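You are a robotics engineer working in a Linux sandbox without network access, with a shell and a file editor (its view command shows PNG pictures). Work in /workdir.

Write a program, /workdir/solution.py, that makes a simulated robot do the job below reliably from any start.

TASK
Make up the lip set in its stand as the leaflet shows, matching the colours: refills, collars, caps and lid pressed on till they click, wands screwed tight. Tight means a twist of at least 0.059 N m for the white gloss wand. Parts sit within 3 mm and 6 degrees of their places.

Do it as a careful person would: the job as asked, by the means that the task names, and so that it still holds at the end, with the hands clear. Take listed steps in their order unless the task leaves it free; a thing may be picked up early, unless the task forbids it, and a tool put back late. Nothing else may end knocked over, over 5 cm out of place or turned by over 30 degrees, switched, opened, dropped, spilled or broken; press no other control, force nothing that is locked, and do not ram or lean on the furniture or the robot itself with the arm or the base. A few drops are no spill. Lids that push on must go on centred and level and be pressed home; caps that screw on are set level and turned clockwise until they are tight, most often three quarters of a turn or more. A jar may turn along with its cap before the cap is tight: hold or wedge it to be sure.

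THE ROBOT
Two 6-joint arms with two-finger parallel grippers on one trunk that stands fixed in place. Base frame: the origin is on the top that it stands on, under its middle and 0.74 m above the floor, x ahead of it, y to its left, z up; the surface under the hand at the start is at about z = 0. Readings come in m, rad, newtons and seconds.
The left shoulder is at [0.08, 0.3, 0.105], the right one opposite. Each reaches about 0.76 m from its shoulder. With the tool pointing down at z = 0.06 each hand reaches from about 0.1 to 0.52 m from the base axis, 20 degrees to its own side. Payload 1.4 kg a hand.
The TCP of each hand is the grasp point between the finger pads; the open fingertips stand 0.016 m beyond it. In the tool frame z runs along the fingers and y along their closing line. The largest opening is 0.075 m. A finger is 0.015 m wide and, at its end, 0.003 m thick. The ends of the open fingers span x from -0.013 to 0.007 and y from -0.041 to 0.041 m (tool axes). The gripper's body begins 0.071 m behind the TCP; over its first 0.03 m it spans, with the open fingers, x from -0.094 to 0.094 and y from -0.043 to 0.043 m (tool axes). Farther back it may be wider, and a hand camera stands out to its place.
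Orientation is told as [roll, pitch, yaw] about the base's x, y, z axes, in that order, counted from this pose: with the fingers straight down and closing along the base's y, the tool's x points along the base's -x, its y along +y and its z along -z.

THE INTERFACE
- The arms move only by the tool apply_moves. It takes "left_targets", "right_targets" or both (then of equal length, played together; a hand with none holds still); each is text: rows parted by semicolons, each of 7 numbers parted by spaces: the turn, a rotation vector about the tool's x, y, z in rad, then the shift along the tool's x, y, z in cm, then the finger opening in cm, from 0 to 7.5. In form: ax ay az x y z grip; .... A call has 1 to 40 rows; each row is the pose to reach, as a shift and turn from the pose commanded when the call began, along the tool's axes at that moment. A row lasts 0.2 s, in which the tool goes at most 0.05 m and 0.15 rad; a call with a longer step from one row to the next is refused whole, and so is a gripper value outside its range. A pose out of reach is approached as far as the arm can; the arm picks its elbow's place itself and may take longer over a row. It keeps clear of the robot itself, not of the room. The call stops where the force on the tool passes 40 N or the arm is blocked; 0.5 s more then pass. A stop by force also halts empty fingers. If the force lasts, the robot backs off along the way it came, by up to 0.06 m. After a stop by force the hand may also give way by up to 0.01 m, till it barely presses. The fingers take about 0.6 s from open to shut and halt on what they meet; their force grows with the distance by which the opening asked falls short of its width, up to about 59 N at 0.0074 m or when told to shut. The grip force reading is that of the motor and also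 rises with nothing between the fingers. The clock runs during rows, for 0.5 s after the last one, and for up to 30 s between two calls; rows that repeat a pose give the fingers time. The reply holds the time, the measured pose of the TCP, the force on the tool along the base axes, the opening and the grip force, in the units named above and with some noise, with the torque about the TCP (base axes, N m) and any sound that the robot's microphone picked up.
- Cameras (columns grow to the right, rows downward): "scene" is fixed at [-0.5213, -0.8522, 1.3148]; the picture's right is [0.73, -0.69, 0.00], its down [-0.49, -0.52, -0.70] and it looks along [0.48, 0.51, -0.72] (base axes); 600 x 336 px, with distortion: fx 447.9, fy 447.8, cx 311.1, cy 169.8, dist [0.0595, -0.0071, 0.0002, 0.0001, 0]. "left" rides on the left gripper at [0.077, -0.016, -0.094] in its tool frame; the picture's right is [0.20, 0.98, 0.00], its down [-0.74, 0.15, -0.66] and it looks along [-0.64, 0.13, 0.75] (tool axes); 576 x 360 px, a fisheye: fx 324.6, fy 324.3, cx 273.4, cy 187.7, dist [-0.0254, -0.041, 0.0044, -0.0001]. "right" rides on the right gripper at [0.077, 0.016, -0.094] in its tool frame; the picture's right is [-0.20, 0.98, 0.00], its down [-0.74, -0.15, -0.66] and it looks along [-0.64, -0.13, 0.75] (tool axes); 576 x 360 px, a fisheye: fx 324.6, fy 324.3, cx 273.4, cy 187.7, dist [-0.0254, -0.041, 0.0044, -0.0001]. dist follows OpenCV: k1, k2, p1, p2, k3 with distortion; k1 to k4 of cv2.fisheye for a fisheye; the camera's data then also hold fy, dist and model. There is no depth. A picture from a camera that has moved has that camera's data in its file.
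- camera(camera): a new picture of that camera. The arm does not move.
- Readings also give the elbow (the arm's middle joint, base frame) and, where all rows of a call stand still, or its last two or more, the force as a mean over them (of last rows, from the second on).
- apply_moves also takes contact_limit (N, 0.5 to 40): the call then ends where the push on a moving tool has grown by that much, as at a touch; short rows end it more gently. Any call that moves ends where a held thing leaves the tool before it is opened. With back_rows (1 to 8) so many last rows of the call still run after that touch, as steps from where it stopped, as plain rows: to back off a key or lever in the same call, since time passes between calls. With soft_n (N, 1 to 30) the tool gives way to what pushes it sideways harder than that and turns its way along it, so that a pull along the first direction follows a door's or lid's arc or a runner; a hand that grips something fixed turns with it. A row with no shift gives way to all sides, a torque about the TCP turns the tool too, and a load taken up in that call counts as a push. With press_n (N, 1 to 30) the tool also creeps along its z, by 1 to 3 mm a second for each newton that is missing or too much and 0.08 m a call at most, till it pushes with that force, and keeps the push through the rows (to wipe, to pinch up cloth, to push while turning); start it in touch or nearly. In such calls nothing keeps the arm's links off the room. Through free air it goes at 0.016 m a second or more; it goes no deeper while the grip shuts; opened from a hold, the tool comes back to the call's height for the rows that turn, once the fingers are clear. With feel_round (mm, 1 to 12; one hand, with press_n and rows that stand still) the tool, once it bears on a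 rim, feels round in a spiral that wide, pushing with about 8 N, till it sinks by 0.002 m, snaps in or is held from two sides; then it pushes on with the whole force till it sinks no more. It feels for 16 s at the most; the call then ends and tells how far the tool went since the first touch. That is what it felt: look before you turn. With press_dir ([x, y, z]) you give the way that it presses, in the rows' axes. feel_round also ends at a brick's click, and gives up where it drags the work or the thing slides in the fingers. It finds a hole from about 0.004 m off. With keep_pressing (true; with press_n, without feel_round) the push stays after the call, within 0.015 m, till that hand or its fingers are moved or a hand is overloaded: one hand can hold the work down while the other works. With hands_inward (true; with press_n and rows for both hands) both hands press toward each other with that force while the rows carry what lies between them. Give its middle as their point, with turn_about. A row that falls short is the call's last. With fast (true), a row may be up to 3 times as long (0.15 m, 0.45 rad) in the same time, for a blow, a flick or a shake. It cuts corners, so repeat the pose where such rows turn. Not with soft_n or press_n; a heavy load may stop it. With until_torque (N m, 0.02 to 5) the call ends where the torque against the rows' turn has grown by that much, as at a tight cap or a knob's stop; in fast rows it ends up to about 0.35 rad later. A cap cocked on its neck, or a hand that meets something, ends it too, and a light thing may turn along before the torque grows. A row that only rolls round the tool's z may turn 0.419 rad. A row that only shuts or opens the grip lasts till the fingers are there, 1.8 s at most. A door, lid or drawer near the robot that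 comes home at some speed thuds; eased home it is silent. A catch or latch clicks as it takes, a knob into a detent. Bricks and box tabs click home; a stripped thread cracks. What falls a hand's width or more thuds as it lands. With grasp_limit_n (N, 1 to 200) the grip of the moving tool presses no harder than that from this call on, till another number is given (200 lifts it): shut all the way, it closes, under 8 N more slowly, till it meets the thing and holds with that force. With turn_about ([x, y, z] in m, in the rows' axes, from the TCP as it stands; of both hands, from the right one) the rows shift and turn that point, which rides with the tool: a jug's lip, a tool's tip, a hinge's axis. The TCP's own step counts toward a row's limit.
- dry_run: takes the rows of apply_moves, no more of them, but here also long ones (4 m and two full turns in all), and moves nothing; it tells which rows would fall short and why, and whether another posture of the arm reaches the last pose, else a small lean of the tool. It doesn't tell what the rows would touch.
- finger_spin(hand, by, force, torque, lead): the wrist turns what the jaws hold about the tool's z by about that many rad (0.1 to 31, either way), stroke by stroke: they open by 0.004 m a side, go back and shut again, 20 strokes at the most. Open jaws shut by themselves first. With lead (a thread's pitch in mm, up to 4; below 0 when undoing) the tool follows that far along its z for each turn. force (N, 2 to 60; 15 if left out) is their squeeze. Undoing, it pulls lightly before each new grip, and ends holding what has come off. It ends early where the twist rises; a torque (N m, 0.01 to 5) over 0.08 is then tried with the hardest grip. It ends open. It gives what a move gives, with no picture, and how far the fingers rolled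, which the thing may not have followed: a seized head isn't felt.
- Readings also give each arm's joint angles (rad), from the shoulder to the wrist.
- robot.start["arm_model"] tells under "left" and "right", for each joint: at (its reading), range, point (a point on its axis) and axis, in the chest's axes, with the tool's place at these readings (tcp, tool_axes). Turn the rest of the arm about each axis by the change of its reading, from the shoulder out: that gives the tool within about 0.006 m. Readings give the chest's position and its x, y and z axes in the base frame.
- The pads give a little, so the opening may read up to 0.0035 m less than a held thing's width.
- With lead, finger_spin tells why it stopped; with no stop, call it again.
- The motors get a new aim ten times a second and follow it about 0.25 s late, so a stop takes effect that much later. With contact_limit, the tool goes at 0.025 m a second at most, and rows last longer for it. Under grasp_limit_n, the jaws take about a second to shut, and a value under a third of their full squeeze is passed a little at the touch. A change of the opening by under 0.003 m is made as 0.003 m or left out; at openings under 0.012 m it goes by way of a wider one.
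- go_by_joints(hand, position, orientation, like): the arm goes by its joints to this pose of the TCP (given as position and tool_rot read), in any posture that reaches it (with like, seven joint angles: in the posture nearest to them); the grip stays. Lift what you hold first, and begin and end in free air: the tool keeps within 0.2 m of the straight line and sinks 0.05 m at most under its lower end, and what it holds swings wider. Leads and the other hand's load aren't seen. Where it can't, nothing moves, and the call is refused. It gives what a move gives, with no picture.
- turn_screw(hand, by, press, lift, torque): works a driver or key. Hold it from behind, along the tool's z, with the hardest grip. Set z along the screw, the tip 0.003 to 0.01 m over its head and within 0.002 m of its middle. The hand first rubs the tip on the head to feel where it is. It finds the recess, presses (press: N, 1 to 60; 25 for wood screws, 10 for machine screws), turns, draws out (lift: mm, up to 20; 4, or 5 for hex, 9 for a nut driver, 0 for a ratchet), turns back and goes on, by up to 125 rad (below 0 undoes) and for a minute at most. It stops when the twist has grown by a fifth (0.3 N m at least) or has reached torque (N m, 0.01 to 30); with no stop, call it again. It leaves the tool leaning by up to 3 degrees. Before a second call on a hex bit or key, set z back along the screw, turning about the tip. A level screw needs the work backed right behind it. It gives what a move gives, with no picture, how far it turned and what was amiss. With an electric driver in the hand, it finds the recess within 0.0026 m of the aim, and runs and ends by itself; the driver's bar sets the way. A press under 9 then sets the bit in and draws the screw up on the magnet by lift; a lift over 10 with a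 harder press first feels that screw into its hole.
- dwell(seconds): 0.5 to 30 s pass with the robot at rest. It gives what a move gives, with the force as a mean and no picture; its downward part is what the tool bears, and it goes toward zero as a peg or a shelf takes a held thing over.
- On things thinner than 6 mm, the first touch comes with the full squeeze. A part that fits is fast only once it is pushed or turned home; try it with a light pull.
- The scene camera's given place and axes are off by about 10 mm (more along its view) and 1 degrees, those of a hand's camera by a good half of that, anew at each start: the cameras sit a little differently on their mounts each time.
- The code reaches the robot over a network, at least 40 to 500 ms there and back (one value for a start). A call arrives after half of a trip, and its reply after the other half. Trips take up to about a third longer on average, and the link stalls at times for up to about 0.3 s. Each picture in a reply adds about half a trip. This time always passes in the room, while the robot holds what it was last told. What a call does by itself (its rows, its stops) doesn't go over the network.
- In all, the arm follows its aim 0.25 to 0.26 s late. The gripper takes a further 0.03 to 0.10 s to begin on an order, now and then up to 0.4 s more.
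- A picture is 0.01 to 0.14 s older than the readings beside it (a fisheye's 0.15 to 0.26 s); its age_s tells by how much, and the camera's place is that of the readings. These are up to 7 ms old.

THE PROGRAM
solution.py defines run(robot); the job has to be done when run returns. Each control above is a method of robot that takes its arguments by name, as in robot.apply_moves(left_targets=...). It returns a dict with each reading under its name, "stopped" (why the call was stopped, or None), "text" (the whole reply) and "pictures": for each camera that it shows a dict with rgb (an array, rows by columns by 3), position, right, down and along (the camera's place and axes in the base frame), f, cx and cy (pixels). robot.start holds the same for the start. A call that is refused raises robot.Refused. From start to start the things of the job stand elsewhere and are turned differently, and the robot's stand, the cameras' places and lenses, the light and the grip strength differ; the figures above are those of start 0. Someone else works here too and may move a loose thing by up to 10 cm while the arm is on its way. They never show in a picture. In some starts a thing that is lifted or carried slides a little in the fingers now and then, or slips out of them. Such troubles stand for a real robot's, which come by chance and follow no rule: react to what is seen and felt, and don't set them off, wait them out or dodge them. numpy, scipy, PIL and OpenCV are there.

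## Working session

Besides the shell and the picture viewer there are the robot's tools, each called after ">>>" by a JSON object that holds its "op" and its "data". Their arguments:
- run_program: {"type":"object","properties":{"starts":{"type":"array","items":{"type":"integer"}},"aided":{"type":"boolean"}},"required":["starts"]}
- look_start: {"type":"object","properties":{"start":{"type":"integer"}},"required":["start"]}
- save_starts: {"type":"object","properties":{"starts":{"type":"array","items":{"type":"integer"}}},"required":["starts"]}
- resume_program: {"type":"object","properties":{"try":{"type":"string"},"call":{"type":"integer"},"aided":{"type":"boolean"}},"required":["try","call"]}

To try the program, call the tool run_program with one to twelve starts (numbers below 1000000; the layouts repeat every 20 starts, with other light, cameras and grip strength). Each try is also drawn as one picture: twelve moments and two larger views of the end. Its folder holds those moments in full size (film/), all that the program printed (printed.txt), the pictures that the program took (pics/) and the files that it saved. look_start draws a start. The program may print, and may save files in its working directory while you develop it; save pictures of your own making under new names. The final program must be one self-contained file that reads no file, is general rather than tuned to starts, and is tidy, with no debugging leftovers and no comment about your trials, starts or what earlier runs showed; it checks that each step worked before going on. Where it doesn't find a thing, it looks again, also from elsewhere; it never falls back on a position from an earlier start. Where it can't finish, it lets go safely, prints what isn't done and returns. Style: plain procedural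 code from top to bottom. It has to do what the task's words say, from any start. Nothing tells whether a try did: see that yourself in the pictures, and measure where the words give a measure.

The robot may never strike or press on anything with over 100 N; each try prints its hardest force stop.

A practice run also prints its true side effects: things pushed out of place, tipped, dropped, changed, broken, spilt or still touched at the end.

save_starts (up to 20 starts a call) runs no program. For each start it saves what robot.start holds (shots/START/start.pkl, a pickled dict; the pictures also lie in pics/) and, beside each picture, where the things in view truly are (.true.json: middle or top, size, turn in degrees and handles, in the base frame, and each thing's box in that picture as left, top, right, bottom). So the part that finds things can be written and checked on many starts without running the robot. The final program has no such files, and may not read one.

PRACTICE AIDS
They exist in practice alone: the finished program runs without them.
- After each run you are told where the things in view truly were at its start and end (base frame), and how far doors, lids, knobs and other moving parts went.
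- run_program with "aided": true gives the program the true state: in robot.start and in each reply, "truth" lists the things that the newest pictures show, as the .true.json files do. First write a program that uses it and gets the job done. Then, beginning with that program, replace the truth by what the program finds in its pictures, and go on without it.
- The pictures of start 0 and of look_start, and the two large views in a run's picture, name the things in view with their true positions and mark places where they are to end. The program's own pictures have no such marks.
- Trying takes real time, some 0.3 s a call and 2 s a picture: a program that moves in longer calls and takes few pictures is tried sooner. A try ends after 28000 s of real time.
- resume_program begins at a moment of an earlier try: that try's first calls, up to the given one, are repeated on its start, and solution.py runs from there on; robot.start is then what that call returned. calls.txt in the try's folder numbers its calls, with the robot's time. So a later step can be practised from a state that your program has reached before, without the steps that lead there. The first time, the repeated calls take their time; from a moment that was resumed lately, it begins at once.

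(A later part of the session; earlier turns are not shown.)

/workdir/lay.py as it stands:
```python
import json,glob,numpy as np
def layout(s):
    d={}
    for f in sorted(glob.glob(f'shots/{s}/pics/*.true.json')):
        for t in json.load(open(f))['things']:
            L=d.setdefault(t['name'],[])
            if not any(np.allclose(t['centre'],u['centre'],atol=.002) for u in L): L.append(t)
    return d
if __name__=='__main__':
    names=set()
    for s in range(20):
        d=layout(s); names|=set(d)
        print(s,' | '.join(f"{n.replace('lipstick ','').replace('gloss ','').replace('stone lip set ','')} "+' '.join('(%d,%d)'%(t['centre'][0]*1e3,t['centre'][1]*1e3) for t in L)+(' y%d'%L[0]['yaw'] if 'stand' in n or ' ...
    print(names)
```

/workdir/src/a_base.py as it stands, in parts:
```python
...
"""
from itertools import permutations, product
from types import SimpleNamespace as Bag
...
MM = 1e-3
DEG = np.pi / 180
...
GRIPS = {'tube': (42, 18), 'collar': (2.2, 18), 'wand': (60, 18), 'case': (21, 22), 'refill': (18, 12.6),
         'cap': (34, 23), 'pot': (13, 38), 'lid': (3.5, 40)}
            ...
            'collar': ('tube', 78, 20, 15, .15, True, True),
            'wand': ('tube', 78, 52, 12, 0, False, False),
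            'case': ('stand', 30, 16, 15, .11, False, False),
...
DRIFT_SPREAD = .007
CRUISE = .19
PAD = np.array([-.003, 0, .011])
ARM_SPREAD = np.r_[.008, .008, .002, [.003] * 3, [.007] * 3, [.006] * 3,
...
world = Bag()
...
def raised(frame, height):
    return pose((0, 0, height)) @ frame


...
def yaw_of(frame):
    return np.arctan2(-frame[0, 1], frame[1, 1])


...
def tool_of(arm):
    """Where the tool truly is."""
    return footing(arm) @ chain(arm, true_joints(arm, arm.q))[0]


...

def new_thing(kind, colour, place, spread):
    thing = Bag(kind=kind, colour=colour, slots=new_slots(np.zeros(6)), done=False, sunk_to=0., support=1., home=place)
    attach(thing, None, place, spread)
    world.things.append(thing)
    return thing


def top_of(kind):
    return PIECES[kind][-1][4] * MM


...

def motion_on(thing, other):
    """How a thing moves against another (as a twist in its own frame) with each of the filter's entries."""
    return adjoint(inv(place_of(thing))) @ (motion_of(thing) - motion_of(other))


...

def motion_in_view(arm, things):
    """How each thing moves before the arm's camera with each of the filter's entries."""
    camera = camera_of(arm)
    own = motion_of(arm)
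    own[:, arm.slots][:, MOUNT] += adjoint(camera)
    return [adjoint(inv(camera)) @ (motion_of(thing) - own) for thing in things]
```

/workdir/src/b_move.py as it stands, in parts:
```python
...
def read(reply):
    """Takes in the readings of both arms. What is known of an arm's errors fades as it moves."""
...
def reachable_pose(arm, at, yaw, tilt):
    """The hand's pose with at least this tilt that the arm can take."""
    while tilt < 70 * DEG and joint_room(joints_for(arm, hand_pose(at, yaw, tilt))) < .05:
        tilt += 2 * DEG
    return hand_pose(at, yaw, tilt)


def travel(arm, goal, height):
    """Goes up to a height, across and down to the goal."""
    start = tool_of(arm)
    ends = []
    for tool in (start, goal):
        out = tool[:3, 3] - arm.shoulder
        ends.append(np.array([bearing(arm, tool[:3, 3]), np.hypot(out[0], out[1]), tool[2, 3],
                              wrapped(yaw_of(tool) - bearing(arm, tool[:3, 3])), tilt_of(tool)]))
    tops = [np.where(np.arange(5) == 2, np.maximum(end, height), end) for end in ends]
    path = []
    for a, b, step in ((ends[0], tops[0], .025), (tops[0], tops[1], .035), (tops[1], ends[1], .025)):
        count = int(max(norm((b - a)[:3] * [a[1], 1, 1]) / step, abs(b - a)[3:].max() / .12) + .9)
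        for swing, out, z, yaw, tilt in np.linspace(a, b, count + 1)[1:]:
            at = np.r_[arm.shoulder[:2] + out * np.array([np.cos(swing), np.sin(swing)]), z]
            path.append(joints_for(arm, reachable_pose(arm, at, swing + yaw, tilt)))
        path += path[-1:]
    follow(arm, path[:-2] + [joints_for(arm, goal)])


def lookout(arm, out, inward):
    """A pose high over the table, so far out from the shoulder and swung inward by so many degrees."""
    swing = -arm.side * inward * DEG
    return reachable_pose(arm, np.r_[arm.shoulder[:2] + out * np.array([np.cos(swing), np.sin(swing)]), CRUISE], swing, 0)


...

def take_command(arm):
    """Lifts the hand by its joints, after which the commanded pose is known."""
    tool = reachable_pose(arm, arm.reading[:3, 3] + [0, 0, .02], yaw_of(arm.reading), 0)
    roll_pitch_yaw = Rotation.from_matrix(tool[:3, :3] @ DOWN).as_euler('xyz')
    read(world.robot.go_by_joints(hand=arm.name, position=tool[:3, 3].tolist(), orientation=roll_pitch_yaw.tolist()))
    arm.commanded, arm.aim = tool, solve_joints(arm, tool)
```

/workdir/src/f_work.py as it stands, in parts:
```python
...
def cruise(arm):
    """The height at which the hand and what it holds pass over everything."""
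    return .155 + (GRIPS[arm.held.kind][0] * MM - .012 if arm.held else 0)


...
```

```bash
cd /workdir && cat src/f_work.py src/dev.py; cat e11.py e14.py mk.sh
```

```text
# ---------------------------------------------------------------- picking up

def clearing(kind):
    """How far the hand rises from its grip till the fingertips are over the part."""
    return top_of(kind) - GRIPS[kind][0] * MM + .01


def pick(move, thing):
    arm = move.arm

    def grasp(height):
        return raised(square_to(place_of(thing), move.pick_yaw, thing.kind) @ grip_of(thing.kind, move.tilt), height)

    arm.opening = open_width(thing.kind)
    travel(arm, grasp(clearing(thing.kind)), cruise(arm))
    for height, within in ((clearing(thing.kind), 3 * MM), (.003, 2 * MM)):
        reach(arm, grasp(height), within, .012)
        pic = look(arm)
        note('pick h', height * 1e3, 'miss', untwist(inv(tool_of(arm)) @ grasp(height)) * 1e3, 'sup', float(thing.support)); show(pic)
        if not among(thing, pic.shown):
            raise Setback(f'the {label(thing)} is not where it was')
    reach(arm, grasp(0))
    set_fingers(arm, 0, grasp_limit_n=30)
    note('closed gap', arm.gap * 1e3, 'force', world.reply[f'{arm.name}_grip_force'], 'miss', untwist(inv(tool_of(arm)) @ grasp(0)) * 1e3)
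    lift = lift_of(thing)
    take(arm, thing)
    check_grip(arm)
    glide(arm, raised(tool_of(arm), lift), .006)


def take(arm, thing):
    """Notes that the fingers have shut on a thing, which centres it and squares it between them."""
    local = inv(tool_of(arm)) @ place_of(thing) @ upright((0, 0, 0), yaw_of(tool_of(arm)) - yaw_of(place_of(thing)))
    foot = local[:3, 3] * [1, 0, 1]
    attach(thing, arm, pose(foot, about(1, np.arctan2(-local[0, 2], -local[2, 2])) @ DOWN),
           [.008, .012, .008, .0006, .0003, .0007], pose(PAD))
    arm.held, thing.sunk_to = thing, 0.


def check_grip(arm):
    if abs(arm.gap / MM + .8 - GRIPS[arm.held.kind][1]) > 2:
        raise Setback(f'the {label(arm.held)} is not in the fingers')


def cruise(arm):
    """The height at which the hand and what it holds pass over everything."""
    return .155 + (GRIPS[arm.held.kind][0] * MM - .012 if arm.held else 0)


def holding_pose(thing, place):
    return place @ inv(local_of(thing))


# ---------------------------------------------------------------- setting in

JOLT = np.array([3, 6, 6, 6, 4, 3]) * 1e-3


def pushing_aim(arm, q, way, point, force):
    """The aim that takes the joints to q, each going its way, while a point on the tool pushes with a force."""
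    return q + arm.lead.mean(0) + way * (arm.lead[1] - arm.lead[0]) / 2 + force @ levers(arm, point) / STIFFNESS


def aim_at(arm, thing, spot):
    """Turns the wrist till the thing's foot will land on a spot when the shoulder alone lowers it."""
    for _ in range(3):
        foot = place_of(thing)[:3, 3]
        lever = levers(arm, foot)
        landing = np.eye(3)[:2] - np.outer(lever[:2, 1] / lever[2, 1], UP)
        miss = landing @ (spot - foot)
        if norm(miss) < .7 * MM:
            break
        change = np.zeros(6)
        change[3:5] = np.linalg.solve(landing @ lever[:, 3:5], miss)
        change *= abs(change) > .002
        goal = arm.q + change
        follow(arm, [goal - .014 * (change != 0)] * 2 + [goal])


def slip_in(arm, thing, mouth, low):
    """Sets the leaning thing down on the mouth, slides it till its low edge catches, and rights it."""
    fit, foot = FITS[thing.kind], place_of(thing)[:3, 3]
    rel = lambda: untwist(inv(mouth) @ place_of(thing)) * 1e3
    lever = levers(arm, foot)
    sweep = (-low if fit.ring else low) * (fit.lean > 0)
    shoulder, sliding = np.eye(6)[1], np.zeros(6)
    sliding[[1, 3, 4]] = np.linalg.solve(lever[:, [1, 3, 4]], sweep)
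    down = arm.q + shoulder * (mouth[2, 3] - foot[2] - .001) / lever[2, 1]
    aims = [pushing_aim(arm, q, shoulder, foot, 0 * UP) for q in np.linspace(arm.q, down, 4)]
    aims += [pushing_aim(arm, down, shoulder, foot, -force * UP) for force in (.6, 1.2, 2, 2)]
    way = np.where(shoulder, 1, np.clip(.6 * sliding, -1, 1))
    aims += [pushing_aim(arm, down + .007 * k * sliding, way, foot, 1.8 * k * sweep - 2 * UP) for k in np.linspace(0, 1, 8)]
    send(arm, aims + aims[-1:])
    note('   slid', rel(), world.reply[f'{arm.name}_ft_force'])
    caught, shares = pose(place_of(thing)[:3, 3], mouth[:3, :3]), np.linspace(0, 1, 7)[1:]
    path = [joints_for(arm, holding_pose(thing, raised(leaning(caught, low, fit.lean * (1 - k)), -.003 * k))) for k in shares]
    way = np.clip((path[-1] - arm.q) / .01, -1, 1)
    aims = [pushing_aim(arm, q, way, foot, 1.5 * (1 - k * k) * sweep - 1.5 * UP) for q, k in zip(path, shares)]
    send(arm, aims + aims[-1:] + [resting_aim(arm, path[-1])])
    note('   righted', rel(), world.reply[f'{arm.name}_ft_force'])


def jolted(arm, holder):
    """Adds the doubt that comes of a touch: the arm flexes, and the holder shifts within its play."""
    unsettle(arm, JOLT)
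    if holder.kind != 'stand':
        loosen(holder, [.02, .02, .02, .0003, .0003, 0])
        holder = holder.parent
    loosen(holder, [0, 0, .003, .0004, .0004, 0])
    if arm.held:
        loosen(arm.held, [.003, .02, .003, .0004, .0001, .0006], pose(PAD))


def enter(move, thing, holder):
    """Brings the held thing's foot into or round its holder's mouth."""
    arm, fit = move.arm, FITS[thing.kind]

    def mouth():
        return square_to(place_of(holder) @ mouth_on(holder, thing), move.put_yaw, thing.kind)

    def rel():
        return untwist(inv(mouth()) @ place_of(thing)) * 1e3

    low = low_side(arm, mouth(), thing.kind)
    back = .0015 * (low if fit.ring else -low) * (fit.lean > 0)
    travel(arm, holding_pose(thing, raised(mouth(), fit.over)), cruise(arm))
    check_grip(arm)
    before = local_of(thing)
    loosen(thing, [.004, .03, .004, .001, .0001, .002], pose(PAD))
    pic = look(arm); show(pic)
    note('over', rel(), 'in hand', untwist(inv(before) @ local_of(thing)) * 1e3, 'sup', float(thing.support), float(holder.support))
    reach(arm, holding_pose(thing, raised(mouth(), fit.over)), 2.5 * MM)
    for attempt, (along, across) in enumerate([(0, 0), (0, 0), (.7, 1), (.7, -1), (-1, 0), (1.5, 0), (0, 2), (0, -2)]):
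        aside = back + (along * back / .0015 + across * np.cross(UP, low)) * MM if fit.lean else (along * low + across * np.cross(UP, low)) * MM
        lever = levers(arm, mouth()[:3, 3])[:, 1]
        hover = pose(aside + lever * .005 / lever[2]) @ leaning(mouth(), low, fit.lean)
        reach(arm, holding_pose(thing, hover), 2 * MM, .008)
        show(look(arm))
        aim_at(arm, thing, mouth()[:3, 3] + aside)
        note('  hover', rel(), 'sup', float(thing.support), float(holder.support))
        slip_in(arm, thing, mouth(), low)
        jolted(arm, holder)
        show(look(arm))
        note('   seen', rel(), float(thing.support), float(holder.support))
        depth = mouth()[2, 3] - place_of(thing)[2, 3]
        if depth > .003:
            note('ENTERED', label(thing), attempt)
            return
        glide(arm, holding_pose(thing, upright(place_of(thing)[:3, 3] + (depth + .007) * UP, yaw_of(mouth()))), .004)
        jolted(arm, holder)
        show(look(arm))
    raise Setback(f'the {label(thing)} would not go in')


def bear_down(arm, thing, place, force, drive=1.):
    """Steers the thing to a place while pushing it down with a force."""
    q = joints_for(arm, holding_pose(thing, place))
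    way = drive * np.clip((joints_for(arm, holding_pose(thing, raised(place, -.003))) - q) / .002, -1, 1)
    return send(arm, np.linspace(arm.aim, pushing_aim(arm, q, way, place[:3, 3], -force * UP), 3)[1:])


def seat_of(holder, thing):
    """Where the thing is to end, in its holder's frame."""
    return raised(mouth_on(holder, thing), -FITS[thing.kind].depth)


def press_home(arm, thing, holder, heard):
    """Pushes the thing down its holder, ever harder where it stops, till it clicks or bears."""
    fit, force = FITS[thing.kind], 0
    base = holder if holder.kind == 'stand' else holder.parent
    axis = place_of(base) @ mouth_on(base, thing if holder.kind == 'stand' else holder)
    axis = upright((*axis[:2, 3], 0), yaw_of(place_of(thing)))
    top = (place_of(holder) @ mouth_on(holder, thing))[2, 3]
    for _ in range(40):
        height = place_of(thing)[2, 3]
        r = bear_down(arm, thing, raised(axis, height - .004), force)
        note('   sink F', force, 'depth', (top - place_of(thing)[2, 3]) * 1e3, 'off', untwist(inv(axis) @ place_of(thing))[:5] * 1e3, 'F', r[f'{arm.name}_ft_force'], r['stopped'], 'SNAP' * (world.heard - heard))
        if r['stopped'] or (fit.clicks and world.heard > heard):
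            break
        if height - place_of(thing)[2, 3] < .001:
            if force >= (12 if thing.kind == "cap" else 27 if fit.clicks else 3):
                break
            force += 3
    bear_down(arm, thing, raised(axis, place_of(thing)[2, 3] + .001 + .0005 * force), 0, 0)


def let_go(arm, holder):
    """Opens the fingers and lifts them clear of the thing, which is taken to stay on the holder."""
    thing, arm.held = arm.held, None
    turn = yaw_of(place_of(thing)) - yaw_of(place_of(holder))
    set_fingers(arm, open_width(thing.kind))
    play = [.02, .02, .02, .0005, .0005, .0015] if holder.kind == 'stand' else [.01, .01, 0, .0002, .0002, .0015]
    attach(thing, holder, square_to(seat_of(holder, thing), turn, thing.kind), play)
    jolted(arm, holder)
    glide(arm, reachable_pose(arm, tool_of(arm)[:3, 3] + clearing(thing.kind) * UP, yaw_of(tool_of(arm)), tilt_of(tool_of(arm))), .008)


def put_down(move, thing):
    arm = move.arm
    spot = upright(move.spot, move.put_yaw)
    travel(arm, holding_pose(thing, raised(spot, .012)), cruise(arm))
    check_grip(arm)
    show(look(arm))
    reach(arm, holding_pose(thing, raised(spot, .003)), 1.5 * MM, .006)
    for _ in range(8):
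        height = place_of(thing)[2, 3]
        bear_down(arm, thing, raised(spot, height - spot[2, 3] - .003), 0)
        if height - place_of(thing)[2, 3] < .0007 and height < spot[2, 3] + .002:
            break
    note('put down', untwist(inv(spot) @ place_of(thing)) * 1e3)
    send(arm, [resting_aim(arm)])
    set_fingers(arm, open_width(thing.kind))
    arm.held = None
    attach(thing, None, upright((*place_of(thing)[:2, 3], spot[2, 3]), yaw_of(place_of(thing))), [0, 0, .03, .002, .002, .0003])
    unsettle(arm, JOLT)
    glide(arm, raised(tool_of(arm), clearing(thing.kind)), .008)
    show(look(arm))


def do_job(kind, colour):
    thing, holder = part_for(kind, colour), holder_for(kind, colour)
    while True:
        move = plan(thing, holder)
        note('====', kind, colour, move.arm.name, 'tilt', move.tilt / DEG, 'cost', move.cost, 'spot', move.spot)
        park(next(arm for arm in world.arms if arm is not move.arm))
        pick(move, thing)
        if move.spot is None:
            break
        put_down(move, thing)
    heard = world.heard
    checkpoint()
    enter(move, thing, holder)
    press_home(move.arm, thing, holder, heard)
    if kind == 'wand':
        jolted(move.arm, holder); show(look(move.arm)); note('wand at', untwist(inv(place_of(holder) @ seat_of(holder, thing)) @ place_of(thing)) * 1e3, float(thing.support)); checkpoint()
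    let_go(move.arm, holder)
    show(look(move.arm))
    note('left', kind, untwist(inv(seat_of(holder, thing)) @ local_of(thing)) * 1e3, float(thing.support), 'snaps', world.heard - heard)
    thing.done = True
    checkpoint()


# ---- development harness
import pickle, time, sys, traceback
np.set_printoptions(precision=2, suppress=True, linewidth=200)
CALLS = []
LOGF = []
def note(*a):
    s = ' '.join(('%.2f' % x) if isinstance(x, float) else str(x) for x in a)
    LOGF.append('[%d %.0fs] ' % (len(CALLS) + getattr(world, 'call0', 0), getattr(world, 'reply', {}).get('time_s', 0)) + s)
    if getattr(world, 'echo', False): print(LOGF[-1])
class Recorder:
    def __init__(s, robot, keep=False): s.robot, s.start, s.Refused, s.keep = robot, robot.start, robot.Refused, keep
    def __getattr__(s, name):
        def call(**k):
            r = getattr(s.robot, name)(**k)
            q = dict(r)
            if not s.keep and q.get('pictures'): q['pictures'] = {n: {a: b for a, b in p.items() if a != 'rgb'} for n, p in q['pictures'].items()}
            CALLS.append((name, k, q)); return r
        return call
def dump():
    pickle.dump((world.robot.start, CALLS), open('calls.pkl', 'wb')); open('log.txt', 'w').write('\n'.join(LOGF) + '\n')
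def overlay(pic,things=None,s=2,box=None):
    box=box or (0,0,576,360); x0,y0,x1,y1=box
    im=cv2.resize((255*(pic.rgb[y0:y1,x0:x1,::-1]/255.)**.75).astype(np.uint8),None,fx=s,fy=s,interpolation=cv2.INTER_CUBIC)
    for t,e in visible_group(pic,things or world.things):
        uv=drawn(pic,t,e)[0]; col=(255,255,0) if t.kind=='arm' or t.support>=.35 else (0,0,255)
        for u,v in uv: cv2.circle(im,(int((u-x0+.5)*s*8),int((v-y0+.5)*s*8)),7,col,-1,cv2.LINE_AA,3)
    return np.ascontiguousarray(im[::-1,::-1])
def show(pic):
    cv2.imwrite('o%04d.jpg' % (len(CALLS) + getattr(world, 'call0', 0)), overlay(pic, s=3), [cv2.IMWRITE_JPEG_QUALITY, 88])
def checkpoint():
    n = len(CALLS) + getattr(world, 'call0', 0)
    d = {k: v for k, v in world.__dict__.items() if k not in ('robot', 'reply')}
    pickle.dump(d, open('state%04d.pkl' % n, 'wb')); note('checkpoint', n)
def restore(robot, path, keep=True):
    world.__dict__.update(pickle.load(open(path, 'rb'))); world.robot = Recorder(robot, keep)
    world.call0 = int(path[-8:-4]); read(robot.start)
def seed_truth(robot):
    c = [t for p in [robot.start['truth']] for t in (p['things'] if isinstance(p, dict) else p) if 'stand' in t['name']][0]['centre']
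    s = min(LAYOUTS, key=lambda s: norm(np.array(LAYOUTS[s][0][2][:2]) - c[:2]))
    for k, col, (x, y, z, yaw) in LAYOUTS[s]:
        t = new_thing(k, col, upright((x, y, z), yaw), [0, 0, .02, .001, .001, .0003]); t.sunk_to = {'wand': .043, 'refill': .008}.get(k, 0)
    return s
def find(kind, colour=None):
    return [t for t in world.things if t.kind == kind and colour in (None, t.colour)]
_look = look
def look(arm, pic=None):
    if pic is None and getattr(world, 'keep_states', True):
        n = len(CALLS) + getattr(world, 'call0', 0) + 1
        pickle.dump({k: v for k, v in world.__dict__.items() if k not in ('robot', 'reply')}, open('pre%04d.pkl' % n, 'wb'))
    return _look(arm, pic)
def tr(near, r=.012):
    t = world.reply.get('truth'); t = t['things'] if isinstance(t, dict) else t
    c = place_of(near)[:2, 3]
    return ' '.join('%s(%d,%d,%d t%d y%d)' % (x['name'].split()[-1], *np.round(np.r_[x['centre'][:2], x['foot_top_z'][0]] * 1e3), x['tilt'], x['yaw']) for x in t or [] if norm(x['centre'][:2] - c) < r and 'stand' not in x['name'])
def run(robot):
    try:
        wake(Recorder(robot,True)); s = seed_truth(robot); note_fixtures()
        left, right = world.arms
        for arm in world.arms: take_command(arm); travel(arm,lookout(arm,.22,-10),.19)
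        todo = {3: 0, 2: 0, 17: 0, 11: 1, 16: 1, 12: 1, 19: 2, 6: 2}[s]
        for arm in world.arms:
            for out,inward in [(.19,30),(.21,55)]:
                travel(arm,lookout(arm,out,inward),.19); show(look(arm))
            park(arm)
        for kind, colour in [[('tube', 'brown'), ('collar', 'brown'), ('wand', 'brown')], [('case', 'pink'), ('refill', 'pink'), ('cap', 'pink')], [('pot', 'green'), ('lid', 'green')]][todo]:
            do_job(kind, colour)
    except Exception as e: print(repr(e)); note(traceback.format_exc())
    finally: dump()
def stroke(arm, wand, yaws, tilt, force):
    def tool(yaw, dz=0): return upright(place_of(wand)[:3,3]+dz*UP, yaw) @ grip_of('wand', tilt)
    arm.opening=.028
    follow(arm,[joints_for(arm,tool(y)) for y in np.linspace(yaw_of(tool_of(arm)),yaws[0],2+int(abs(yaw_of(tool_of(arm))-yaws[0])/.125))])
    show(look(arm)); reach(arm,tool(yaws[0]))
    set_fingers(arm,0,grasp_limit_n=force)
    path=np.array([joints_for(arm,tool(y,-.001)) for y in np.linspace(*yaws,2+int(abs(yaws[1]-yaws[0])/.1))])
    ways=np.clip(np.gradient(path,axis=0)/.002,-1,1); at=tool(0)[:3,3]
    aims=[pushing_aim(arm,q,w,at,-1.5*UP) for q,w in zip(path,ways)]
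    half=len(aims)//2
    for part,q in ((aims[:half+1],path[half]),(aims[half+1:],path[-1])):
        r=send(arm,part)
        note('F',force,'grip',r[f'{arm.name}_grip_force'],'lag',(arm.q-q)*1e3,'M',r[f'{arm.name}_moment'],tr(wand),r['stopped'], re.findall('heard.*',r['text']))
    send(arm,[resting_aim(arm,path[-1])])
    set_fingers(arm,.028); unsettle(arm,JOLT); loosen(wand,[0,0,0,0,0,.001])
import re
def run(robot):
    try:
        restore(robot, '/workdir/runs/015_start3/state0128.pkl'); world.echo=True
        arm=[a for a in world.arms if a.held][0]; wand=arm.held; tube=find('tube','brown')[0]
        arm.held=None; set_fingers(arm,.028)
        attach(wand,tube,pose((0,0,.029)),[.01,.01,0,.0002,.0002,.001]); note(tr(wand))
        b=bearing(arm,place_of(wand)[:3,3])
        for force in (6,6,6,6,6,6,6,6,10,15):
            stroke(arm,wand,(b+50*DEG,b-50*DEG),18*DEG,force)
        checkpoint()
    except Exception as e: print(repr(e)); note(traceback.format_exc())
    finally: dump()
#!/bin/bash
cat src/[a-z]_*.py src/dev.py src/layouts.py $1 > solution.py && python -m pyflakes solution.py 2>/dev/null | grep -i undefined; python -c "import ast;ast.parse(open('solution.py').read())"
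```

View /workdir/start0/pics/000_scene.png

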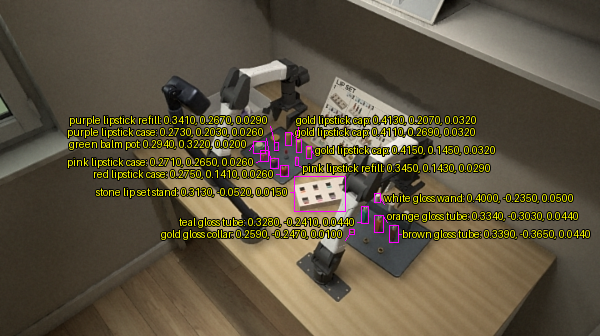

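```bash
cd /workdir && cat off.py t11.py; ls runs; ls runs/023_start3 | head -30; cat shots/0/pics/000_scene.true.json 2>/dev/null | head -c 2500
```

```text
import pickle,time,sys,glob,os
SRC=sorted(glob.glob('src/[a-z]_*.py'))+['src/dev.py']
for f in SRC: exec(compile(open(f).read(),f,'exec'))
from lay import layout
np.set_printoptions(precision=2,suppress=True,linewidth=200)
def truth(s):
    d=layout(s%20); out=[]
    def P(t,dx=0,dy=0):
        y=t['yaw']*DEG; return upright([*t['centre'][:2],t['foot_top_z'][0]],y)@pose((dx,dy,0))
    out.append(('stand','stone',P(d['stone lip set stand'][0])))
    for c in COLOURS['tube']:
        t=d[f'{c} gloss tube'][0]; out+=[('tube',c,P(t)),('collar','gold',P(t,0,.07)),('wand','white',raised(P(t,0,-.072),.006))]
    for c in COLOURS['case']:
        t=d[f'{c} lipstick case'][0]; out+=[('case',c,P(t)),('refill',c,P(d[f'{c} lipstick refill'][0])),('cap','gold',P(t,0,-.14))]
    t=d['green balm pot'][0]; out+=[('pot','green',P(t)),('lid','gold',P(t,0,-.09))]
    return out
def seed(s):
    for k,c,T in truth(s):
        t=new_thing(k,c,T,[0,0,.01,.0005,.0005,.0002]); t.sunk_to={'wand':.043,'refill':.008}.get(k,0)
def overlay(pic,things=None,s=2,box=None):
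    box=box or (0,0,576,360); x0,y0,x1,y1=box
    im=cv2.resize((255*(pic.rgb[y0:y1,x0:x1,::-1]/255.)**.75).astype(np.uint8),None,fx=s,fy=s,interpolation=cv2.INTER_CUBIC)
    for t,e in visible_group(pic,things or world.things):
        uv=drawn(pic,t,e)[0]; col=(255,255,0) if t.kind=='arm' or t.support>=.35 else (0,0,255)
        for u,v in uv: cv2.circle(im,(int((u-x0+.5)*s*8),int((v-y0+.5)*s*8)),7,col,-1,cv2.LINE_AA,3)
    return np.ascontiguousarray(im[::-1,::-1])
def survey_pics(s,run='010'):
    st,C=pickle.load(open(f'runs/{run}_start{s}/calls.pkl','rb')); wake(Bag(start=st))
    def gen():
        for n,k,r in C:
            if n=='camera':
                arm=world.arms[k['camera']=='right']; yield take_picture(arm,r['pictures'][arm.name])
            else:
                q=[a.q.copy() for a in world.arms]; read(r)
                for a,b in zip(world.arms,q): a.side_of_play=np.where(abs(a.q-b)>.01,np.sign(a.q-b),a.side_of_play)
    return gen()
STARTS=[20,21,22,23,24,25,27,28,30,33,35,36]

def ordered_pics(s,order,run='010'):
    st,C=pickle.load(open(f'runs/{run}_start{s}/calls.pkl','rb')); wake(Bag(start=st)); V=[]; last=None
    for n,k,r in C:
        if n=='camera': V.append((world.arms[k['camera']=='right'],r,last))
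        else: last=r
    def gen():
        for i in order:
            arm,r,last=V[i]; q=arm.q.copy(); rr=dict(world.reply); rr.update({k:v for k,v in last.items() if k.startswith(arm.name)}); read(rr)
            arm.side_of_play=np.where(abs(arm.q-q)>.01,np.sign(arm.q-q),arm.side_of_play)
            yield i,take_picture(arm,r['pictures'][arm.name])
    return gen()
def gauge_errors(T):
    pairs=[]
    for t in world.things:
        P=min((P for k,cc,P in T if k==t.kind and (k=='stand' or cc==t.colour)),key=lambda P:norm(P[:2,3]-place_of(t)[:2,3])); pairs.append((t,place_of(t)[:2,3],P[:2,3]))
    A=np.array([p[1] for p in pairs]); B=np.array([p[2] for p in pairs]); w=np.ones(len(A))
    for _ in range(5):
        a,b=np.average(A,0,w),np.average(B,0,w); za=(A-a)@[1,1j]; zb=(B-b)@[1,1j]; r=(w*zb*za.conj()).sum(); d=abs(za*r/abs(r)-zb); w=1/(1+(d/.004)**2)
    return [(p[0],x) for p,x in zip(pairs,d)],norm(a-b)
exec(open('off.py').read())
for s in [int(a) for a in sys.argv[1:]] or STARTS:
    T=truth(s); gen=ordered_pics(s,[5,2,1,12,9,8,3,4,6,10,11,13]); list_things(); out=[]; t0=time.time()
    for i,pic in gen:
        look(pic.arm,pic); before=list(world.things)
        take_stock(pic); weak=[label(t)+'%.2f'%t.support for t in before if t.sightings==1 and not among(t,world.things) or among(t,pic.missing)]
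        out.append('%d(%.1f%s)%s'%(len(world.things),pic.share,'*'*(pic.trials-1),weak or ''))
        if not world.lost and all(t.sightings>1 for t in world.things): break
    E,g=gauge_errors(T)
    print(s,' '.join(out),'| lost',[label(t) for t in world.lost],'once',[label(t) for t in world.things if t.sightings<2],'gauge %.0f max %.1f'%(g*1e3,max(d for t,d in E)*1e3),[(label(t),round(d*1e3)) for t,d in E if d>.008],'%.0fs'%(time.time()-t0))
002_start4
003_start0
004_start0
005_start0
006_start0
007_start0
008_start0
008_start10
008_start3
009_start12
009_start15
009_start2
010_start20
010_start21
010_start22
010_start23
010_start24
010_start25
010_start27
010_start28
010_start30
010_start33
010_start35
010_start36
011_start0
011_start1
011_start2
011_start3
012_start3
013_start0
013_start11
013_start16
013_start19
013_start2
013_start3
014_start3
015_start11
015_start16
015_start19
015_start2
015_start3
015_start6
016_start11
017_start11
018_start11
019_start11
020_start11
021_start11
022_start3
023_start3
calls.pkl
calls.txt
film
film.png
log.txt
o0214.jpg
o0221.jpg
o0228.jpg
o0235.jpg
o0242.jpg
pics
pre0214.pkl
pre0221.pkl
pre0228.pkl
pre0235.pkl
pre0242.pkl
printed.txt
solution.py
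{"time_s": 0.0, "things": [{"name": "stone lip set stand", "centre": [0.313, -0.052, 0.015], "size": [0.22, 0.11, 0.03], "yaw": -30.0, "tilt": 0, "foot_top_z": [0.0, 0.03], "box": [294, 176, 345, 211]}, {"name": "red lipstick case", "centre": [0.275, 0.141, 0.026], "size": [0.022, 0.022, 0.042], "yaw": 92.0, "tilt": 0, "foot_top_z": [0.005, 0.047], "box": [280, 165, 288, 176]}, {"name": "pink lipstick case", "centre": [0.271, 0.265, 0.026], "size": [0.022, 0.022, 0.042], "yaw": 92.0, "tilt": 0, "foot_top_z": [0.005, 0.047], "box": [260, 150, 268, 161]}, {"name": "purple lipstick case", "centre": [0.273, 0.203, 0.026], "size": [0.022, 0.022, 0.042], "yaw": 92.0, "tilt": 0, "foot_top_z": [0.005, 0.047], "box": [270, 158, 278, 168]}, {"name": "orange gloss tube", "centre": [0.334, -0.303, 0.044], "size": [0.018, 0.018, 0.078], "yaw": 95.0, "tilt": 0, "foot_top_z": [0.005, 0.083], "box": [374, 215, 383, 232]}, {"name": "brown gloss tube", "centre": [0.339, -0.365, 0.044], "size": [0.018, 0.018, 0.078], "yaw": 95.0, "tilt": 0, "foot_top_z": [0.005, 0.083], "box": [389, 225, 398, 242]}, {"name": "teal gloss tube", "centre": [0.328, -0.241, 0.044], "size": [0.018, 0.018, 0.078], "yaw": 95.0, "tilt": 0, "foot_top_z": [0.005, 0.083], "box": [361, 206, 368, 223]}, {"name": "green balm pot", "centre": [0.294, 0.322, 0.02], "size": [0.038, 0.038, 0.03], "yaw": 92.0, "tilt": 0, "foot_top_z": [0.005, 0.035], "box": [253, 141, 265, 153]}, {"name": "red lipstick refill", "centre": [0.343, 0.205, 0.029], "size": [0.013, 0.013, 0.048], "yaw": 92.0, "tilt": 0, "foot_top_z": [0.005, 0.053]}, {"name": "gold lipstick cap", "centre": [0.411, 0.269, 0.032], "size": [0.023, 0.023, 0.053], "yaw": 92.0, "tilt": 0, "foot_top_z": [0.005, 0.058], "box": [285, 132, 291, 145]}, {"name": "pink lipstick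 refill", "centre": [0.345, 0.143, 0.029], "size": [0.013, 0.013, 0.048], "yaw": 92.0, "tilt": 0, "foot_top_z": [0.005, 0.053], "box": [295, 157, 298, 165]}, {"name": "gold lipstick cap", "centre": [0.413, 0.207, 0.032], "size": [0.023, 0.023, 0.053], "yaw": 92.0, "tilt": 0, "foot_top_z": [0.005, 0.058], "box": [296, 139, 301, 152]}, {"name": "purple lipstick refill", "centre": [0.341, 0.267, 0.029], "size": [0.013, 0.013, 0.048], "yaw": 92.0, "tilt": 0, "foot_top_z": [0.005, 0.053], "box": [274, 142, 278, 150]}, {"name": "gold lipstick cap", "centre": [0.415, 0.145, 0.032], "size": [0.023, 0.023, 0.053], "yaw": 92.0, "tilt": 0, "foot_top_z": [0.005, 0.058], "box": [306, 146, 311, 158]}, {"n
```

```bash
cd /workdir && df -h . | tail -1; du -sh runs; ls runs/023_start3/pics | head; cat runs/023_start3/calls.txt | tail -5 | cut -c1-200; cat runs/023_start3/printed.txt | tail -5 | cut -c1-250; cat runs/015_start19/log.txt | cut -c1-200 | head -90
```

```text
/dev/vda        252G  3.4G   78G   5% /
1.6G	runs
254_right.json
254_right.png
262_right.json
262_right.png
269_right.json
269_right.png
277_right.json
277_right.png
284_right.json
284_right.png
243 407.1 s apply_moves
244 409.1 s apply_moves
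245 410.8 s apply_moves
246 411.6 s apply_moves
247 412.8 s apply_moves
[231 390s] F 33 grip 28.70 lag [  0.49  -0.68  -1.74 -12.62   0.56  54.17] M [0.09, 0.03, 0.38] tube(284,57,6 t0 y166) collar(284,57,64 t0 y86) wand(284,57,30 t0 y123) None []
[237 398s] F 42 grip 35.60 lag [ 4.76  2.73 -3.68 -3.75  8.71 65.46] M [0.0, 0.1, 0.5] tube(284,57,6 t0 y165) collar(284,57,64 t0 y86) wand(284,57,30 t1 y123) None []
[238 400s] F 42 grip 35.90 lag [  0.11   3.3   -1.3  -13.66   5.77  62.07] M [0.04, 0.08, 0.43] tube(284,57,6 t0 y165) collar(284,57,64 t0 y86) wand(284,57,30 t1 y123) None []
[244 409s] F 55 grip 51.80 lag [ 5.38  2.91 -5.97 -0.07 14.24 83.38] M [-0.03, 0.1, 0.67] tube(284,57,6 t0 y165) collar(284,57,64 t0 y86) wand(284,57,30 t1 y122) None []
[245 411s] F 55 grip 52.60 lag [  3.08   0.76   0.39 -11.06   7.96  74.59] M [0.14, 0.08, 0.61] tube(284,57,6 t1 y165) collar(284,57,64 t1 y86) wand(284,57,30 t1 y123) None []
[14 32s] ==== pot green left tilt 16.00 cost 0.51 spot None
[17 38s] pick h 27.00 miss [-6.31 -0.45  2.87 -0.1   0.13  0.06] sup 0.68
[19 40s] pick h 3.00 miss [-7.63 -2.54 -0.46 -1.6   0.78 -0.44] sup 0.69
[24 47s] closed gap 37.30 force 26.50 miss [-4.63  0.28 -4.67  0.32  1.18  0.08]
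[25 48s] checkpoint 25
[27 56s] over [ 10.54 -14.2   -0.35  -0.96   1.93   9.07] in hand [ -2.44 -29.38  -1.35   1.35  -0.11   0.2 ] sup 0.63 0.98
[37 70s]   hover [-61.03 -35.3   -1.11   0.65  -1.08  -0.38] sup 0.57 0.97
[38 74s]    slid [-50.28 -22.69   0.49  -2.3    1.37  -2.37] [-3.5, 1.5, 0.9]
[39 76s]    righted [-12.2  -11.95  -1.07  -0.72  -0.11   0.04] [-6.9, 10.4, -3.9]
[40 76s]    seen [-9.53  8.69 -2.75 -1.41  0.86 -0.67] 0.61 0.98
[47 86s]   hover [-56.72 -48.73  -1.13   4.07  -0.92   2.82] sup 0.69 0.95
[48 90s]    slid [-46.39 -32.04   2.89   1.85   2.39  -3.26] [-1.0, -0.7, 2.7]
[49 92s]    righted [-12.34 -10.88  -2.48   2.88   0.77  -2.64] [-3.4, 6.3, -2.2]
[50 92s]    seen [-10.63  -8.37  -3.84   2.2    0.29  -2.26] 0.61 0.93
[58 102s]   hover [-49.17 -48.95  -2.26   1.79  -2.65   6.92] sup 0.58 0.95
[59 106s]    slid [-28.23 -18.53   3.42  -2.99   2.57  -2.88] [-2.1, 1.7, 2.0]
[60 108s]    righted [-10.42 -11.4   -0.26  -1.82   0.7   -2.29] [-2.2, 2.5, -2.1]
[61 108s]    seen [-12.3   -8.22  -1.79  -2.22   0.4   -1.68] 0.57 0.97
[66 114s]   hover [-46.15 -50.93  -3.9    3.22  -1.26   4.02] sup 0.62 0.93
[67 118s]    slid [-32.35 -31.02   2.6    1.     2.7   -3.26] [-4.4, 2.0, 1.3]
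[68 120s]    righted [ -9.88 -11.38  -2.58   2.57   0.21  -3.08] [-2.9, 5.0, -2.7]
[69 120s]    seen [-10.14 -12.45  -3.28   2.43  -0.03  -2.69] 0.58 0.89
[76 128s]   hover [-47.23 -42.84  -1.9    0.63  -0.12   3.22] sup 0.62 0.92
[77 132s]    slid [-33.55 -22.85   2.6   -2.41   3.65  -2.94] [-2.8, 2.0, 1.9]
[78 134s]    righted [-10.92  -7.29  -0.66  -0.91   1.41  -2.32] [1.6, -2.0, 2.0]
[79 134s]    seen [-13.61  13.62  -2.01  -1.61   0.58  -1.6 ] 0.59 0.96
[86 144s]   hover [-32.89 -48.14  -2.9    2.67  -1.61   5.06] sup 0.65 0.95
[87 148s]    slid [-20.93 -31.26   2.05   1.34   2.24  -3.01] [-4.0, 2.1, 0.9]
[88 150s]    righted [-10.64  -4.36  -3.33   3.23  -0.73  -8.46] [-4.8, 6.4, -3.8]
[89 150s]    seen [-12.6    0.17   0.08   2.63  -0.11  -9.32] 0.54 0.97
[89 150s] ENTERED green pot 5
[90 151s]    sink F 0 depth 12.05 off [-11.35  -4.78  -1.81   2.59  -1.32] F [4.7, -8.0, 5.6] None 
[91 152s]    sink F 0 depth 12.33 off [-13.68 -13.97  -2.95   2.79  -1.64] F [5.2, -8.0, 6.9] None 
[92 153s]    sink F 3 depth 12.82 off [-11.78 -13.87  -2.32   2.61  -1.46] F [4.3, -7.4, 8.2] None 
[96 157s] left pot [12.7   9.13  4.88 -0.02  0.31 -0.43] 0.70 snaps 0
[96 157s] checkpoint 96
[96 157s] ==== lid green left tilt 16.00 cost 0.51 spot None
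[98 165s] pick h 20.50 miss [ -2.42 -12.37  -1.73  -0.26   1.54  -0.46] sup 0.85
[100 166s] pick h 3.00 miss [-1.35 -7.06  1.99 -0.24  0.67 -0.8 ] sup 0.77
[105 174s] closed gap 38.90 force 26.50 miss [-1.53  5.19 -0.11  1.34  0.91  0.25]
[106 175s] checkpoint 106
[108 182s] over [ -0.21  55.03 -11.76  -0.13  -3.15  14.52] in hand [ 1.89 51.36 -0.1  -0.93  0.12  1.32] sup 0.90 0.69
[115 192s]   hover [-15.69 -79.31   0.58  -0.85   0.05   2.73] sup 0.78 0.85
[116 196s]    slid [-15.81 -76.22   2.64   1.47  -0.22  -4.95] [-2.1, 3.5, 3.6]
[117 198s]    righted [-7.46 -1.95  0.02  0.21 -0.65 -5.75] [-1.4, 2.6, -0.9]
[118 198s]    seen [-8.85 -6.38  1.12 -0.51  0.29 -5.54] 0.81 0.90
[118 198s] ENTERED gold lid 0
[119 200s]    sink F 0 depth 5.53 off [-6.87 -8.24 -1.36  0.5  -0.71] F [5.2, -6.3, 3.4] None 
[120 201s]    sink F 3 depth 7.14 off [-7.94 -6.23 -2.65  0.16 -0.77] F [2.2, -3.2, 7.1] None 
[121 202s]    sink F 3 depth 7.23 off [-7.85 -8.21 -2.69  0.3  -0.97] F [4.0, -5.8, 7.8] None 
[122 203s]    sink F 6 depth 8.81 off [-7.87 -8.22 -0.7  -0.11 -0.23] F [5.2, -6.9, 11.5] None SNAP
[126 207s] left lid [  2.1   -5.23 -40.61   0.03  -0.05  -0.01] 0.66 snaps 1
[126 207s] checkpoint 126
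```

```bash
cd /workdir && cp -r src old/src_ctx4 && python - <<'EOF'
import re
def sub(path, a, b):
    s=open(path).read(); assert s.count(a)==1,(path,a,s.count(a)); open(path,'w').write(s.replace(a,b))
A,B,C,D,E,F=['src/'+n for n in ('a_base.py','b_move.py','c_see.py','d_plan.py','e_find.py','f_work.py')]
sub(A,"from itertools import permutations, product","from itertools import product")
sub(A,"'wand': ('tube', 78, 52, 12","'wand': ('tube', 78, 54, 12")
s=open(A).read()
i=s.index('def new_thing('); j=s.index('def top_of('); new_thing=s[i:j]; s=s[:i]+s[j:]
i=s.index('def motion_on('); j=s.index('def motion_in_view('); s=s[:i]+s[j:]
open(A,'w').write(s)
open('src/dev.py','a').write(new_thing.replace("home=place)","home=place, sightings=2, failures=0)"))
s=open(B).read()
i=s.index('def lookout('); j=s.index('def take_command(')
s=s[:i]+'''def lookout(arm, out, inward, askew):
    """A pose over the table: so far out from the shoulder, swung inward and turned further inward by so many degrees."""
    swing = -arm.side * inward * DEG
    at = np.r_[arm.shoulder[:2] + out * np.array([np.cos(swing), np.sin(swing)]), cruise(arm) + .015]
    return reachable_pose(arm, at, swing - arm.side * askew * DEG, 0)


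def park(arm):
    place = raised(lookout(arm, .22, -35, 0), .02)
    if norm((tool_of(arm) - place)[:3, 3]) > .03:
        travel(arm, reachable_pose(arm, place[:3, 3], yaw_of(place), 0))


def other_arm(arm):
    return world.arms[arm is world.arms[0]]


'''+s[j:]
s=s.replace('''def travel(arm, goal, height):
    """Goes up to a height, across and down to the goal."""
    start = tool_of(arm)
''','''def cruise(arm):
    """The height at which the hand and what it holds pass over everything."""
    return .155 + (max(0, GRIPS[arm.held.kind][0] * MM - .012) if arm.held else 0)


def travel(arm, goal):
    """Goes up, across and down to the goal."""
    start, height = tool_of(arm), cruise(arm)
''')
open(B,'w').write(s)
sub(A,"CRUISE = .19\n","")
EOF
grep -n "CRUISE\|travel(" src/*.py
```

```text
src/b_move.py:125:def travel(arm, goal):
src/b_move.py:154:        travel(arm, reachable_pose(arm, place[:3, 3], yaw_of(place), 0))
src/f_work.py:17:    travel(arm, grasp(clearing(thing.kind)), cruise(arm))
src/f_work.py:128:    travel(arm, holding_pose(thing, raised(mouth(), fit.over)), cruise(arm))
src/f_work.py:203:    travel(arm, holding_pose(thing, raised(spot, .012)), cruise(arm))
```

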